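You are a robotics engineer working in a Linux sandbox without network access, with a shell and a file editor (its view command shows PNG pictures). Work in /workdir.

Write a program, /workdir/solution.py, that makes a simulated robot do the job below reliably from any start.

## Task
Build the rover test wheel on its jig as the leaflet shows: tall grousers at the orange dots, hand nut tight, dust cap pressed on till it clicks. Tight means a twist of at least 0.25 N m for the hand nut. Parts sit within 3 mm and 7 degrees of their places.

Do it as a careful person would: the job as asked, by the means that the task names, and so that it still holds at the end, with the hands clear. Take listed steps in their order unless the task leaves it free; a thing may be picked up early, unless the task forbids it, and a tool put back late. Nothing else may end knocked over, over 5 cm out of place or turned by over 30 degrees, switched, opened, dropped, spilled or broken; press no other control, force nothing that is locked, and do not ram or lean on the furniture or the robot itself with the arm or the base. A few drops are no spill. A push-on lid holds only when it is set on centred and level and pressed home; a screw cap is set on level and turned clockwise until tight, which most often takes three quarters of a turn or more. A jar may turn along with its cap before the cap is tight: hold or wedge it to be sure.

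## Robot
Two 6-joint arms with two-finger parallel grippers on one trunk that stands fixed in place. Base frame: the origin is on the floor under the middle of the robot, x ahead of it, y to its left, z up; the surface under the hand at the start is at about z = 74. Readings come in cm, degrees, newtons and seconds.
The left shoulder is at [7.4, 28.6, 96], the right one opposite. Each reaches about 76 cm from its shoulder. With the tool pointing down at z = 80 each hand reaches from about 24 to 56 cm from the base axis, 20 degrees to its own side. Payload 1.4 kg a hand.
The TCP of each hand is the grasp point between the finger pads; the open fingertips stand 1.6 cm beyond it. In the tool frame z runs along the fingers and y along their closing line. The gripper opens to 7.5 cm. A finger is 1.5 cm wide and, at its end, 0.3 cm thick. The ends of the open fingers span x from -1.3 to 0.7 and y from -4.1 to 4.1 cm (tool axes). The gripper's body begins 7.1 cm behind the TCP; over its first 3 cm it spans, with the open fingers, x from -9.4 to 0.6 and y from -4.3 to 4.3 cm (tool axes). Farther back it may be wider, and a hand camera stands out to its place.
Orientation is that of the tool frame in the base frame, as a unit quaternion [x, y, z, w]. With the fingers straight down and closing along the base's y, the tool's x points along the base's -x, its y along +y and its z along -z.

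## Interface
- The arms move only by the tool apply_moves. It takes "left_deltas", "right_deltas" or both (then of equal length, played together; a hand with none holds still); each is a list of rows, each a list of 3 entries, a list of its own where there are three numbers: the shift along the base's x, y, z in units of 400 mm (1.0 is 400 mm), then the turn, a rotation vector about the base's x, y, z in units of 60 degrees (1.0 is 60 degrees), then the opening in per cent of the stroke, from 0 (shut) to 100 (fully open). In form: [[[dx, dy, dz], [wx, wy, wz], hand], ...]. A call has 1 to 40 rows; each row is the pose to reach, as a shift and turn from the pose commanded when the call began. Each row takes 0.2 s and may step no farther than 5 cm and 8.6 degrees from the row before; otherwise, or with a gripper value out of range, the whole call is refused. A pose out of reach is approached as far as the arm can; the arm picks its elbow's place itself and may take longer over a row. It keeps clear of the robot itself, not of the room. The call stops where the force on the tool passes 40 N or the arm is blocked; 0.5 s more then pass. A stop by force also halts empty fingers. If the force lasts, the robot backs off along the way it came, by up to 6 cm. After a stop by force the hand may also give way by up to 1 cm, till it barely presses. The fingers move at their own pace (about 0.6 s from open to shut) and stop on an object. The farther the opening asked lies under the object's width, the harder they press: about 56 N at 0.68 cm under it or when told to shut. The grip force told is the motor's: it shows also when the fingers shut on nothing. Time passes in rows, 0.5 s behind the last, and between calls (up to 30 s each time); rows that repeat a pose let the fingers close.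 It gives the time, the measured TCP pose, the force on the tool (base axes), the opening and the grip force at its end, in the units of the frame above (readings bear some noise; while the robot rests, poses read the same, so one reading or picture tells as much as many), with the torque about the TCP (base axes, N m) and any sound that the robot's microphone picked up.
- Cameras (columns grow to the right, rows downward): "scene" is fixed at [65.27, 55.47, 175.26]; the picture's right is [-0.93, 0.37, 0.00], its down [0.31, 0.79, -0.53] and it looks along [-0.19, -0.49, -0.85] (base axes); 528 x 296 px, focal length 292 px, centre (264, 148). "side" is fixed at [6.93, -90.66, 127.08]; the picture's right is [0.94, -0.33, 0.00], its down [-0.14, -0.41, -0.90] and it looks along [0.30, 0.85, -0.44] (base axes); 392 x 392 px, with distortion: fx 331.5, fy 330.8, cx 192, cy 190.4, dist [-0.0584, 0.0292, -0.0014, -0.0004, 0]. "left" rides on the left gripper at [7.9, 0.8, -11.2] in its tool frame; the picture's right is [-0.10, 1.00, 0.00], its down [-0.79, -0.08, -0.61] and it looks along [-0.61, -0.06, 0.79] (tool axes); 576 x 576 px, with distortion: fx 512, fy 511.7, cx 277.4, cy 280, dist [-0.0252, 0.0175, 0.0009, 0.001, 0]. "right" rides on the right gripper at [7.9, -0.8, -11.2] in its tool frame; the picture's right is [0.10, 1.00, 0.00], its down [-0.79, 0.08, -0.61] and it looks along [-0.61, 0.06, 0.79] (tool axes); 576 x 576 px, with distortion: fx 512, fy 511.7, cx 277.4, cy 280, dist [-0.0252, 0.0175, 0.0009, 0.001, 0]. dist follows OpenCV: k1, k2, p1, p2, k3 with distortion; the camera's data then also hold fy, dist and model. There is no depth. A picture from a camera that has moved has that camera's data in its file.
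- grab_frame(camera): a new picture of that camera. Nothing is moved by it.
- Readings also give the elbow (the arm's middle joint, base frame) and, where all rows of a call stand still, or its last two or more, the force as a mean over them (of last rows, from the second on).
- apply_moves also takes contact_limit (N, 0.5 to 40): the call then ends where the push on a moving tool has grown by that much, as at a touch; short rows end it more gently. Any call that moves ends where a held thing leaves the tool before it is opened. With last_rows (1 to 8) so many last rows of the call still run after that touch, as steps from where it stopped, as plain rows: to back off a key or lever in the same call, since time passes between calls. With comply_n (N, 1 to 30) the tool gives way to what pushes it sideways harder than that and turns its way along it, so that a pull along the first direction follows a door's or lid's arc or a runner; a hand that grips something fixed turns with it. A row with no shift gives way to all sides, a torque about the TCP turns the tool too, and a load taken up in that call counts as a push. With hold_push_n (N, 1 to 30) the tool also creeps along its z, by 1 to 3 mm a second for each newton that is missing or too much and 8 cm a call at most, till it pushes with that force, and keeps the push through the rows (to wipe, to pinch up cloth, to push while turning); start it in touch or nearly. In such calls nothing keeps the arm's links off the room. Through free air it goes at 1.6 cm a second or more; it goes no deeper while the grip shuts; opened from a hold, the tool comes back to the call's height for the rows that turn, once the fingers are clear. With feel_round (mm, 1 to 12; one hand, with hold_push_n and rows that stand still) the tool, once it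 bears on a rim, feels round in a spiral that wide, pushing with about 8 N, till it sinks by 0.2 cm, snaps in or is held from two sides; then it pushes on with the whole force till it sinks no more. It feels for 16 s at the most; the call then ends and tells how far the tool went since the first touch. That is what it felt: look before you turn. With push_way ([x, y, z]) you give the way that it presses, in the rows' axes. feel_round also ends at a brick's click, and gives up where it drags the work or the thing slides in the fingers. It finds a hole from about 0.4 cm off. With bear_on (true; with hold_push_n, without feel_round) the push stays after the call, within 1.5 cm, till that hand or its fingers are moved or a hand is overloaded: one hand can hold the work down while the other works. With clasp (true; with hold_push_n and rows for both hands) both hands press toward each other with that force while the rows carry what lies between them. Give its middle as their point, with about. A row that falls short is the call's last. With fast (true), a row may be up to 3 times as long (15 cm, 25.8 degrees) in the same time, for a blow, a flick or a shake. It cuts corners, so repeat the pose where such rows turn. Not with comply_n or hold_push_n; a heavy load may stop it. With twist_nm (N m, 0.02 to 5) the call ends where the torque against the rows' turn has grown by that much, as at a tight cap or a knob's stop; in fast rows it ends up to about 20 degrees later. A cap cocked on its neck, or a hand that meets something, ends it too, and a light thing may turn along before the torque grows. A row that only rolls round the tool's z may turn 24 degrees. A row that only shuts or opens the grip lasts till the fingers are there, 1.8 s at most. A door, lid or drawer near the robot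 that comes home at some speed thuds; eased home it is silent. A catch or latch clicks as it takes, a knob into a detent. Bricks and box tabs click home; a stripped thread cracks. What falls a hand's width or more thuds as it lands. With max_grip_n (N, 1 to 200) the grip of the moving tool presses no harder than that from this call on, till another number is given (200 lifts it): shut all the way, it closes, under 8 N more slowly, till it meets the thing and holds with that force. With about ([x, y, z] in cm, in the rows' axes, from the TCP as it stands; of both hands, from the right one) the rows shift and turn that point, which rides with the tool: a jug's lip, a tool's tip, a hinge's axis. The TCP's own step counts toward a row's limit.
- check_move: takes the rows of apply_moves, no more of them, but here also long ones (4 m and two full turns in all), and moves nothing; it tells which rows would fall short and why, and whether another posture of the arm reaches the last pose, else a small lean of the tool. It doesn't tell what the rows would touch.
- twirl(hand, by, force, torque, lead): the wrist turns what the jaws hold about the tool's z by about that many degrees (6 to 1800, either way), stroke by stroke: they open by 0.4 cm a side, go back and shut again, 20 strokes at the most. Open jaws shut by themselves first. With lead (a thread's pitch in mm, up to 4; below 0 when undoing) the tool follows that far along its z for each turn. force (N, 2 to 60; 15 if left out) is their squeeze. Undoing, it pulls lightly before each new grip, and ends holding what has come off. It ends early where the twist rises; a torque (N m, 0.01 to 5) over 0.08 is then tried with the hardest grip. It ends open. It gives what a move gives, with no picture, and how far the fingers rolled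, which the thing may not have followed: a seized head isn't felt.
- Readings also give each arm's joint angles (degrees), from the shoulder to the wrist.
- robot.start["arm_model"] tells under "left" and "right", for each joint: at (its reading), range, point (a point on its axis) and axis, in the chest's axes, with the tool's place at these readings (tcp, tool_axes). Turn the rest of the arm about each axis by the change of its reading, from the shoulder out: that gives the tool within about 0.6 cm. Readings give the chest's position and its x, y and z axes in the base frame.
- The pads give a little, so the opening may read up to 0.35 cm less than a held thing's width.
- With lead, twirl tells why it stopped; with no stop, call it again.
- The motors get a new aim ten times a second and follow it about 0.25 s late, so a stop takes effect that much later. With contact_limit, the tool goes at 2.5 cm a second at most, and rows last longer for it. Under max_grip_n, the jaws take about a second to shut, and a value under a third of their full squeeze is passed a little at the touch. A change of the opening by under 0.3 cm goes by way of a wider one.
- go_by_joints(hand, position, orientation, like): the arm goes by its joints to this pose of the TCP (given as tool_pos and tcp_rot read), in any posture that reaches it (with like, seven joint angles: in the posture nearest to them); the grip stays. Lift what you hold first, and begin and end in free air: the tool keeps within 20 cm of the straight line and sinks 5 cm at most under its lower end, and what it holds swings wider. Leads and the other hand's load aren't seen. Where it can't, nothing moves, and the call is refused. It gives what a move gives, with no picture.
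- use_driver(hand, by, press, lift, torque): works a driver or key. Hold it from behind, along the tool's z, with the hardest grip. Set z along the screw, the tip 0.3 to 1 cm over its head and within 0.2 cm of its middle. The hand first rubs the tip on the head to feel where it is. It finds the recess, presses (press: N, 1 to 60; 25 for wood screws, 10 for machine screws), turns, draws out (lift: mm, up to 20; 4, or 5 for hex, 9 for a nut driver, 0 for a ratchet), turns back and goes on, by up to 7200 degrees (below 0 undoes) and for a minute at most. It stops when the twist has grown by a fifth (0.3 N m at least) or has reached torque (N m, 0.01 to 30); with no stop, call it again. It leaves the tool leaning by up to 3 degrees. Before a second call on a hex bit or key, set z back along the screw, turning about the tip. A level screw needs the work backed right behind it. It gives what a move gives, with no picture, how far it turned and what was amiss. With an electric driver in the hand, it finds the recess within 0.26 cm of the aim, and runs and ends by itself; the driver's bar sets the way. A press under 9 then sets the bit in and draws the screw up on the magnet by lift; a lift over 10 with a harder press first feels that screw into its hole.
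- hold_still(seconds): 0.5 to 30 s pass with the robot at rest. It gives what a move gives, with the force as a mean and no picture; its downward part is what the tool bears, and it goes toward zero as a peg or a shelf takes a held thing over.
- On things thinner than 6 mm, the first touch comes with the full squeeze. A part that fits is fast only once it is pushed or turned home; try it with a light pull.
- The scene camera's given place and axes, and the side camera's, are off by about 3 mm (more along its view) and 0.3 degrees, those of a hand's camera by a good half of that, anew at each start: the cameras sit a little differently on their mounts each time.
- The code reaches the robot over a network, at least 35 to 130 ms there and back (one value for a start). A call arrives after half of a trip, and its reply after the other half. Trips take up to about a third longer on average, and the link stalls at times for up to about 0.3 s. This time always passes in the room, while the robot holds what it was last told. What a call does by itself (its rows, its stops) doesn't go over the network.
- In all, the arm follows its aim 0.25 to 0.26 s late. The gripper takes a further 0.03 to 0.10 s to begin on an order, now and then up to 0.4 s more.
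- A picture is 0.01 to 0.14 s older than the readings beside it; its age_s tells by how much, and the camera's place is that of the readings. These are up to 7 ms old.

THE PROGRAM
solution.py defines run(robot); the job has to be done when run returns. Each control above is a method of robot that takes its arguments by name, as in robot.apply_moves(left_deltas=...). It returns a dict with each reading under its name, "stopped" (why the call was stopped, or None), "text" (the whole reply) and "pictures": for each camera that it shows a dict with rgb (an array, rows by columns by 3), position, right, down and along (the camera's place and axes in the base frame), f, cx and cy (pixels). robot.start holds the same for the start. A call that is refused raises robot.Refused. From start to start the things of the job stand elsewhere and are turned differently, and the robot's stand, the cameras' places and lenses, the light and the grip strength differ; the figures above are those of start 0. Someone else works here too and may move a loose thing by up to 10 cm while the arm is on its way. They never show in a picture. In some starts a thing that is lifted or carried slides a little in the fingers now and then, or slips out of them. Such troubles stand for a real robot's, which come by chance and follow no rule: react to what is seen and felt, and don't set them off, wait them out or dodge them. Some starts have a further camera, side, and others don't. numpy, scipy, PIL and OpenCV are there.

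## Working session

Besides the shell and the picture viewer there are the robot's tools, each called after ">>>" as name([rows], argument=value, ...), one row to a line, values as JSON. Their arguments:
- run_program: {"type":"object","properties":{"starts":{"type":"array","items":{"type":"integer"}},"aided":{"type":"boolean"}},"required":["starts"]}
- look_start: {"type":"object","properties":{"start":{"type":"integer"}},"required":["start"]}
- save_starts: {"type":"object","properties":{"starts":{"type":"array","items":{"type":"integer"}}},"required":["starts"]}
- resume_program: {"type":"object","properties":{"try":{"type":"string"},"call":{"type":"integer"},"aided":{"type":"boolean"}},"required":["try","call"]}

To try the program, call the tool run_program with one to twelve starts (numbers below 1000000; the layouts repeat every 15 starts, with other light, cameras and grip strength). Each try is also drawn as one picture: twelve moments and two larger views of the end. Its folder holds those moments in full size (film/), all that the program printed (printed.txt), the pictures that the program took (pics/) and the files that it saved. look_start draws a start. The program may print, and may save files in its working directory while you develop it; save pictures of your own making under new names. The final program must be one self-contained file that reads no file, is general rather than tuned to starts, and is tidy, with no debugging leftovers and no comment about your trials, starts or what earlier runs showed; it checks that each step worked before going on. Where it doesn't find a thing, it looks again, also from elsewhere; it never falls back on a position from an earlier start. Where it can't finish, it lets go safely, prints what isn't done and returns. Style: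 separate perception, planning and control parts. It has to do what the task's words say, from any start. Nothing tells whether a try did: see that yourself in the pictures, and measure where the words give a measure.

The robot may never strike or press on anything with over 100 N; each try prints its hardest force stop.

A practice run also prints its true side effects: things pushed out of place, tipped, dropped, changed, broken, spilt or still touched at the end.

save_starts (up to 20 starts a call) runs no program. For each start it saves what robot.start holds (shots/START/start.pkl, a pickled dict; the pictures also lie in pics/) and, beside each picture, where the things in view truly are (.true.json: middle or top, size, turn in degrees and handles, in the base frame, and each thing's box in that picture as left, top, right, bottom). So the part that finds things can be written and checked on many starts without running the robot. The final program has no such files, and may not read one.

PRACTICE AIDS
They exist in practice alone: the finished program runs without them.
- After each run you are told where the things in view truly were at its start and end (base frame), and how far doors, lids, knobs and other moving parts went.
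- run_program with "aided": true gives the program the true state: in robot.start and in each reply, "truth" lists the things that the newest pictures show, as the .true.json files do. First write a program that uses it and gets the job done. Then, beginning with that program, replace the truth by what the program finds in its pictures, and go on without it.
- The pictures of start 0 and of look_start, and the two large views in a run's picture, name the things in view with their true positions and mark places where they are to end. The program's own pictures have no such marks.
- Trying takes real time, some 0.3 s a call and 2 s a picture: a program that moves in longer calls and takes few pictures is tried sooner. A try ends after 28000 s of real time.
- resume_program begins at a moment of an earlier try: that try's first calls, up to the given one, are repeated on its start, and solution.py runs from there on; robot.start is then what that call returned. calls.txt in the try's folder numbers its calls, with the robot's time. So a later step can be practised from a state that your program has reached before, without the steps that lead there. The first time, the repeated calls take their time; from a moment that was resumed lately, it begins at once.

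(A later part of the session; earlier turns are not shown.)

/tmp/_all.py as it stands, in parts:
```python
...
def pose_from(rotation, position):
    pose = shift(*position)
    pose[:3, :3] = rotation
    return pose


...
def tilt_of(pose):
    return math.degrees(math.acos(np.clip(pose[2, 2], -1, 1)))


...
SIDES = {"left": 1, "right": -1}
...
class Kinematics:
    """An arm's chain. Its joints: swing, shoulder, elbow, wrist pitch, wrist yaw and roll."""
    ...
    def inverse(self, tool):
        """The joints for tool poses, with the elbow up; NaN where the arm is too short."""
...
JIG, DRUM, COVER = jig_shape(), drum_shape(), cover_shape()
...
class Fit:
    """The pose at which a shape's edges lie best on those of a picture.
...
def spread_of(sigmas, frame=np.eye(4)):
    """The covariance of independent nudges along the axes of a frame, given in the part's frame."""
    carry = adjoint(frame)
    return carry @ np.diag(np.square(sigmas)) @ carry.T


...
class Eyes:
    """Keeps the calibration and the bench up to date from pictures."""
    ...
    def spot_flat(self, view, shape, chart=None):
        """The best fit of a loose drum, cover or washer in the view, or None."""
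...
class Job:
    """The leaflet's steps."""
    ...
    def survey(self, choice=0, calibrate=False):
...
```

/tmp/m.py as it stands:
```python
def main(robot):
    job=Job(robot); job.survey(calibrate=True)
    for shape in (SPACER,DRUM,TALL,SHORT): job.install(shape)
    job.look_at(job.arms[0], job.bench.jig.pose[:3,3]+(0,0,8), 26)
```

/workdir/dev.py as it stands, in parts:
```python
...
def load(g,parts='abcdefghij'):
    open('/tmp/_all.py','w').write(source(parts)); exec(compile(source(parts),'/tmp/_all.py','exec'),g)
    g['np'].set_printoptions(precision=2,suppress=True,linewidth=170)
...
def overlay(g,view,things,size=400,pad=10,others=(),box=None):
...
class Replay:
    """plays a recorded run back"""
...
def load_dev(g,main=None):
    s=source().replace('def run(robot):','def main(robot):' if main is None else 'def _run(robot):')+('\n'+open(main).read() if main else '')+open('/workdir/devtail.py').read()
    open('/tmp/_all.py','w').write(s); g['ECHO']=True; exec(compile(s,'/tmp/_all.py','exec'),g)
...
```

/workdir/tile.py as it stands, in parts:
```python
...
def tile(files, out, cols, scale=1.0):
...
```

View /workdir/runs/010_start2/film.png

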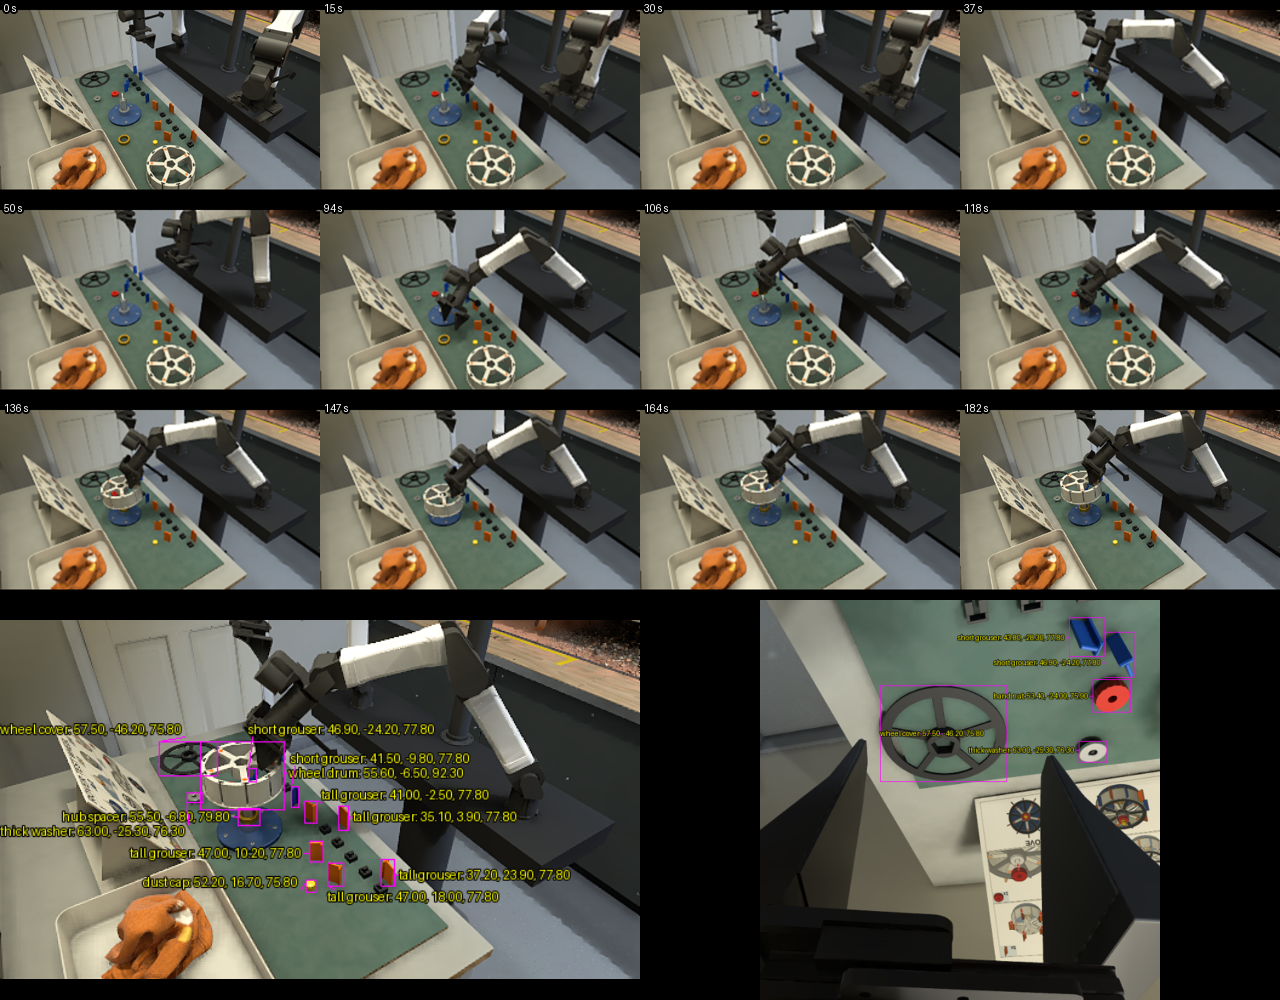

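```bash
cd /workdir && cat > lags.py <<'E'
import dev,sys,pickle
dev.load(globals())
def lags(run):
    st,log=pickle.load(open(f'runs/{run}/log.pkl','rb'))
    K={s:Kinematics(s,st) for s in SIDES}
    def pose(r,s): return pose_from(Rotation.from_quat(r[s+'_tcp_rot']).as_matrix(),r[s+'_tool_pos'])
    cmd={s:pose(st,s) for s in SIDES}; out=[]
    for k,(n,kw,r) in enumerate(log):
        if n!='apply_moves': continue
        for s in SIDES:
            rows=kw.get(s+'_deltas')
            if not rows: continue
            P=np.array([cmd[s]]+[pose_from(Rotation.from_rotvec(np.array(x[1])*60,degrees=True).as_matrix()@cmd[s][:3,:3],cmd[s][:3,3]+np.array(x[0])*40) for x in rows])
            Q=K[s].inverse(P); cmd[s]=P[-1]; q=K[s].inverse(pose(r,s))
            out.append((k+1,s,Q,q,r,K[s]))
    return out
if __name__=='__main__':
    for k,s,Q,q,r,K in lags(sys.argv[1]):
        if int(sys.argv[2])<=k<=int(sys.argv[3]):
            print(k,s[0],len(Q)-1,'q',np.round(q).astype(int),'last',Q[-1]-Q[max(0,len(Q)-4)],'lag',Q[-1]-q,'F',r[s+'_ft_force'])
E
python lags.py 010_start4 36 92
```

```text
37 l 11 q [-13  42  15  -3  -1   3] last [-0.    2.86  0.57 -3.43 -0.   -0.  ] lag [ 0.18  0.53 -0.   -0.27  0.14  0.08] F [-0.5, 0.3, 1.7]
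38 l 1 q [-13  42  15  -3  -1   2] last [0. 0. 0. 0. 0. 0.] lag [ 0.2   0.38  0.08 -0.23  0.06  0.32] F [-1.1, 0.8, 1.3]
39 l 4 q [-13  37  14   4  -1   3] last [-0.01 -5.29 -1.51  6.49  0.04 -0.1 ] lag [ 0.21 -0.74 -0.55 -0.44  0.03 -0.01] F [0.0, -1.4, -4.0]
40 l 12 q [-39  30  -4  27   6  -8] last [ 0.85  1.21  1.21 -1.54  1.28  1.1 ] lag [ 0.03 -0.3   0.16 -0.95  0.46  0.1 ] F [0.1, -0.4, 0.0]
42 l 6 q [-40  29  -2  26   6  -7] last [ 0.86  1.21  1.22 -1.55  1.27  1.1 ] lag [ 0.07  0.22 -0.22 -1.06  0.54  0.  ] F [0.1, -0.2, 0.4]
44 l 5 q [-40  29  -2  26   6  -8] last [ 0.86  1.22  1.2  -1.54  1.27  1.1 ] lag [ 0.16  0.31 -0.44 -0.81  0.23  0.43] F [1.2, 0.0, -0.8]
46 l 9 q [-40  34   5  15   7  -8] last [ 0.    1.18  1.49 -2.68 -0.   -0.  ] lag [ 0.2   0.1  -0.34 -0.32  0.18  0.39] F [-0.5, -0.9, 2.7]
47 l 6 q [-40  38   8   7   6  -8] last [ 0.    1.73  1.17 -2.9  -0.   -0.  ] lag [ 0.07 -0.02 -0.23 -0.26  0.36  0.32] F [0.8, -1.7, 1.1]
48 l 2 q [-40  38   8   7   6  -8] last [0. 0. 0. 0. 0. 0.] lag [ 0.08  0.01 -0.21  0.03  0.27  0.13] F [0.1, 0.0, 0.5]
49 l 6 q [-40  31   1  19   7  -8] last [ 0.   -4.67 -5.54 10.21  0.    0.  ] lag [ 0.28 -0.37 -0.43  0.33 -0.09  0.35] F [-0.5, 0.2, -2.1]
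50 l 15 q [17  1 38 31  0  0] last [ 0.86  1.57  1.14 -1.83  1.3   1.07] lag [-0.1   0.34  0.11 -0.33  0.5  -0.19] F [-0.5, -0.7, 2.0]
52 l 10 q [16 14 41 13  1 -1] last [ 0.    3.01  1.91 -4.92 -0.05 -0.02] lag [ 0.19  0.25  0.07 -0.    0.11  0.05] F [-0.1, -0.1, 1.6]
53 l 1 q [16 15 41 13  2 -1] last [0. 0. 0. 0. 0. 0.] lag [ 0.26 -0.01  0.25 -0.23 -0.21  0.18] F [-1.0, 0.6, 1.0]
54 l 3 q [17 10 38 25  1 -1] last [-0.07 -6.16 -4.5  10.21  0.41 -0.09] lag [-0.05 -1.64 -1.63 -1.29  0.32 -0.06] F [-1.4, -1.0, -7.2]
55 l 17 q [-37  32 -19  57   1  -1] last [ 0.87 -0.88  1.74 -1.78  1.19  1.16] lag [ 0.1  -2.02 -0.64 -3.14  0.44  0.21] F [4.3, -3.1, -2.3]
57 l 6 q [-39  31 -19  56   2  -3] last [ 0.86 -0.94  1.85 -1.8   1.2   1.19] lag [-0.05 -1.9  -0.77 -3.16  0.63 -0.03] F [1.2, -0.7, -3.7]
59 l 5 q [-39  31 -19  56   2  -3] last [ 0.86 -0.95  1.86 -1.8   1.2   1.19] lag [-0.04 -1.83 -0.8  -2.94  0.72 -0.02] F [2.9, -2.5, -3.0]
61 l 5 q [-39  31 -19  56   2  -3] last [ 0.86 -0.95  1.86 -1.8   1.2   1.18] lag [ 0.2  -1.9  -0.81 -3.01  0.61  0.14] F [0.6, -1.3, -4.5]
63 l 5 q [-39  31 -20  57   2  -3] last [ 0.86 -0.94  1.85 -1.8   1.2   1.18] lag [-0.13 -2.12 -0.14 -3.57  0.77 -0.1 ] F [-1.9, -0.2, -4.6]
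65 l 5 q [-39  31 -19  56   2  -4] last [ 0.86 -0.94  1.84 -1.79  1.2   1.19] lag [ 0.02 -2.06 -0.89 -2.8   0.69  0.23] F [5.5, -4.7, -1.9]
66 l 13 q [-39  32  -3  38   2  -3] last [ 0.    0.71  2.1  -2.81 -0.   -0.  ] lag [ 0.19 -1.17 -0.84 -2.87  0.33  0.13] F [-1.7, 1.1, -4.8]
67 l 5 q [-39  31 -17  54   3  -3] last [ -0.    -0.95 -12.46  13.4    0.     0.  ] lag [ 0.08 -2.75 -0.8  -2.21  0.35  0.2 ] F [-3.3, 3.1, -8.1]
68 l 5 q [-39  30 -19  56   2  -3] last [ 0.87 -0.95  1.85 -1.78  1.18  1.21] lag [ 0.17 -2.02 -1.2  -2.49  0.53  0.12] F [7.9, -6.7, -0.9]
70 l 5 q [-39  31 -19  56   2  -3] last [ 0.86 -0.95  1.85 -1.79  1.2   1.19] lag [ 0.24 -1.71 -1.35 -2.64  0.41  0.03] F [9.7, -7.5, -1.5]
72 l 5 q [-39  31 -20  57   2  -3] last [ 0.86 -0.95  1.85 -1.8   1.2   1.18] lag [ 0.15 -1.85 -0.5  -3.3   0.38  0.25] F [0.4, -0.4, -3.7]
74 l 5 q [-39  31 -19  56   1  -3] last [ 0.86 -0.93  1.83 -1.78  1.2   1.18] lag [ 0.15 -2.01 -0.59 -3.05  0.58  0.28] F [3.6, -2.8, -3.1]
76 l 5 q [-39  32 -20  57   2  -3] last [ 0.86 -0.94  1.84 -1.79  1.2   1.18] lag [-0.02 -2.35  0.03 -3.51  0.73  0.03] F [1.5, -1.8, -1.9]
78 l 5 q [-39  31 -18  56   2  -3] last [ 0.86 -0.93  1.83 -1.79  1.19  1.19] lag [-0.12 -2.13 -0.65 -2.98  0.87 -0.04] F [2.8, -3.4, -4.3]
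79 l 14 q [-39  32  -2  38   2  -3] last [ 0.    0.68  1.95 -2.63 -0.   -0.  ] lag [-0.02 -1.09 -0.49 -3.13  0.29  0.11] F [0.5, -0.6, -3.4]
80 l 5 q [-39  30 -16  54   2  -3] last [ -0.    -1.   -12.61  13.61   0.     0.  ] lag [-0.28 -1.8  -1.68 -2.22  0.72 -0.12] F [-0.8, 0.2, -7.9]
81 l 5 q [-39  31 -20  57   2  -3] last [ 0.86 -0.97  1.89 -1.81  1.19  1.2 ] lag [ 0.14 -1.87 -0.48 -3.17  0.68  0.17] F [0.9, -0.6, -3.1]
83 l 5 q [-39  31 -18  56   2  -3] last [ 0.86 -0.93  1.83 -1.79  1.2   1.18] lag [ 0.14 -1.72 -1.46 -2.59  0.52 -0.03] F [-7.6, 5.3, -7.9]
85 l 5 q [-39  32 -20  57   2  -3] last [ 0.86 -0.95  1.87 -1.8   1.2   1.18] lag [ 0.06 -2.22 -0.47 -3.03  0.52  0.08] F [3.5, -3.7, -2.1]
87 l 5 q [-39  31 -19  56   2  -3] last [ 0.86 -0.94  1.84 -1.78  1.2   1.19] lag [ 0.26 -2.01 -0.81 -3.12  0.36  0.35] F [3.3, -2.4, -2.8]
89 l 5 q [-39  31 -19  56   1  -3] last [ 0.86 -0.94  1.84 -1.79  1.19  1.19] lag [ 0.02 -1.87 -1.13 -2.83  0.73  0.24] F [1.2, -1.6, -4.2]
91 l 14 q [-39  32  -3  38   2  -3] last [ 0.    0.68  1.98 -2.66 -0.   -0.  ] lag [ 0.06 -1.36 -0.6  -3.1   0.47  0.04] F [-0.6, -0.1, -2.8]
92 l 5 q [-39  30 -16  54   2  -2] last [ -0.    -0.83 -12.97  13.8    0.     0.  ] lag [ 0.02 -1.34 -2.45 -1.78  0.48 -0.11] F [-6.8, 5.8, -9.2]
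```

```bash
cd /workdir && cp -r src /tmp/src010 && cat > /tmp/t8.py <<'E'
import dev,sys,tile
dev.load_dev(globals(),'/tmp/m.py'); note=lambda *a:None
ims=[]
for run,ks in (('010_start4',(41,58)),('010_start2',(43,63))):
    rep=dev.Replay(run,max(ks)); sw=Eyes.sight_wheel
    def sight(s,view,held=(),sw=sw):
        r=sw(s,view,held)
        if rep.k in ks: ims.append(dev.overlay(globals(),view,[*held],size=576,box=(288,288,288))); ims.append(dev.overlay(globals(),view,s.bench.wheel,size=576,box=(288,288,288),others=held))
        return r
    Eyes.sight_wheel=sight
    try: main(rep)
    except dev.Done: pass
    Eyes.sight_wheel=sw
tile.tile([i[:430] for i in ims],'v/a.png',4,.8)
E
python /tmp/t8.py
```

```text
(no output)
```

View /workdir/v/a.png

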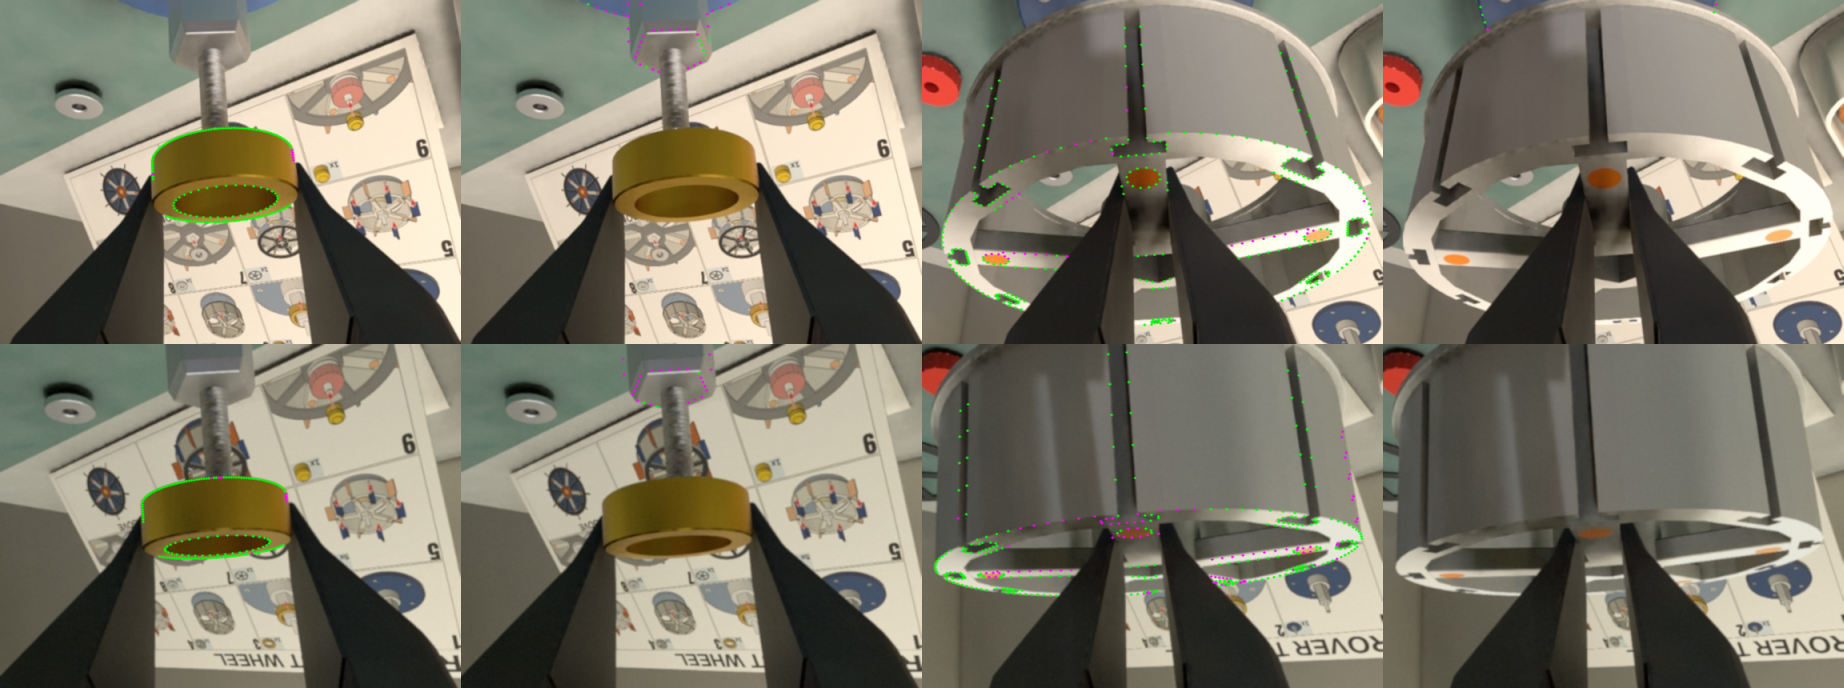

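```bash
cd /workdir && cat > /tmp/t9.py <<'E'
import dev,sys,tile,json,pickle
dev.load_dev(globals(),'/tmp/m.py'); note=lambda *a:None
# views with both jig and cover/drum/spacer: free fits, height of the part in the jig's frame
for run in ('009_start0','009_start1','009_start3','009_start5','010_start2','010_start4'):
    V=[]; ts=Eyes.take_stock
    class Stop(Exception): pass
    def take(s,views,wanted):
        V.extend(views); s.bench.loose=[]
        for shape in (DRUM,COVER):
            out=[]
            for k,v in enumerate(views):
                if k%8<4: continue
                f=s.spot_flat(v,shape)
                if f and f.seen>.5:
                    g=Fit(v,shape,f.pose,spread_of([1]*3+[2]*3),radii=(4,3,2,2,2)); out.append((round(g.pose[2,3]-75,2),round(tilt_of(g.pose),1),round(g.bias,2)))
            print(run,shape.name,[tuple(map(float,o)) for o in out])
        raise Stop
    Eyes.take_stock=take; Eyes.learn_level=lambda *a:None
    try: Job(dev.Replay(run)).survey(calibrate=True)
    except Stop: pass
E
python /tmp/t9.py
```

```text
009_start0 wheel drum [(-0.4, 0.8, 0.05)]
009_start0 wheel cover [(-0.5, 0.6, 0.0), (-0.63, 0.8, 0.0), (-0.61, 0.6, 0.0)]
009_start1 wheel drum [(-0.3, 0.9, 0.17), (-0.17, 1.0, 0.37)]
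009_start1 wheel cover [(-0.68, 1.0, 0.0), (-0.55, 0.6, 0.0)]
009_start3 wheel drum [(-0.62, 0.9, 0.1)]
009_start3 wheel cover [(-0.38, 1.0, 0.0), (-0.71, 1.7, 0.0), (-0.82, 1.6, 0.0)]
009_start5 wheel drum [(-0.45, 0.6, 0.08)]
009_start5 wheel cover [(-0.49, 0.6, 0.0), (-0.47, 1.0, 0.0), (-0.7, 0.8, 0.0)]
010_start2 wheel drum [(-0.5, 0.3, 0.29)]
010_start2 wheel cover [(-0.67, 0.9, 0.0), (-0.22, 0.8, 0.0)]
010_start4 wheel drum [(-0.34, 0.4, 0.14), (-0.36, 0.4, 0.25)]
010_start4 wheel cover [(-0.45, 1.3, 0.0)]
```

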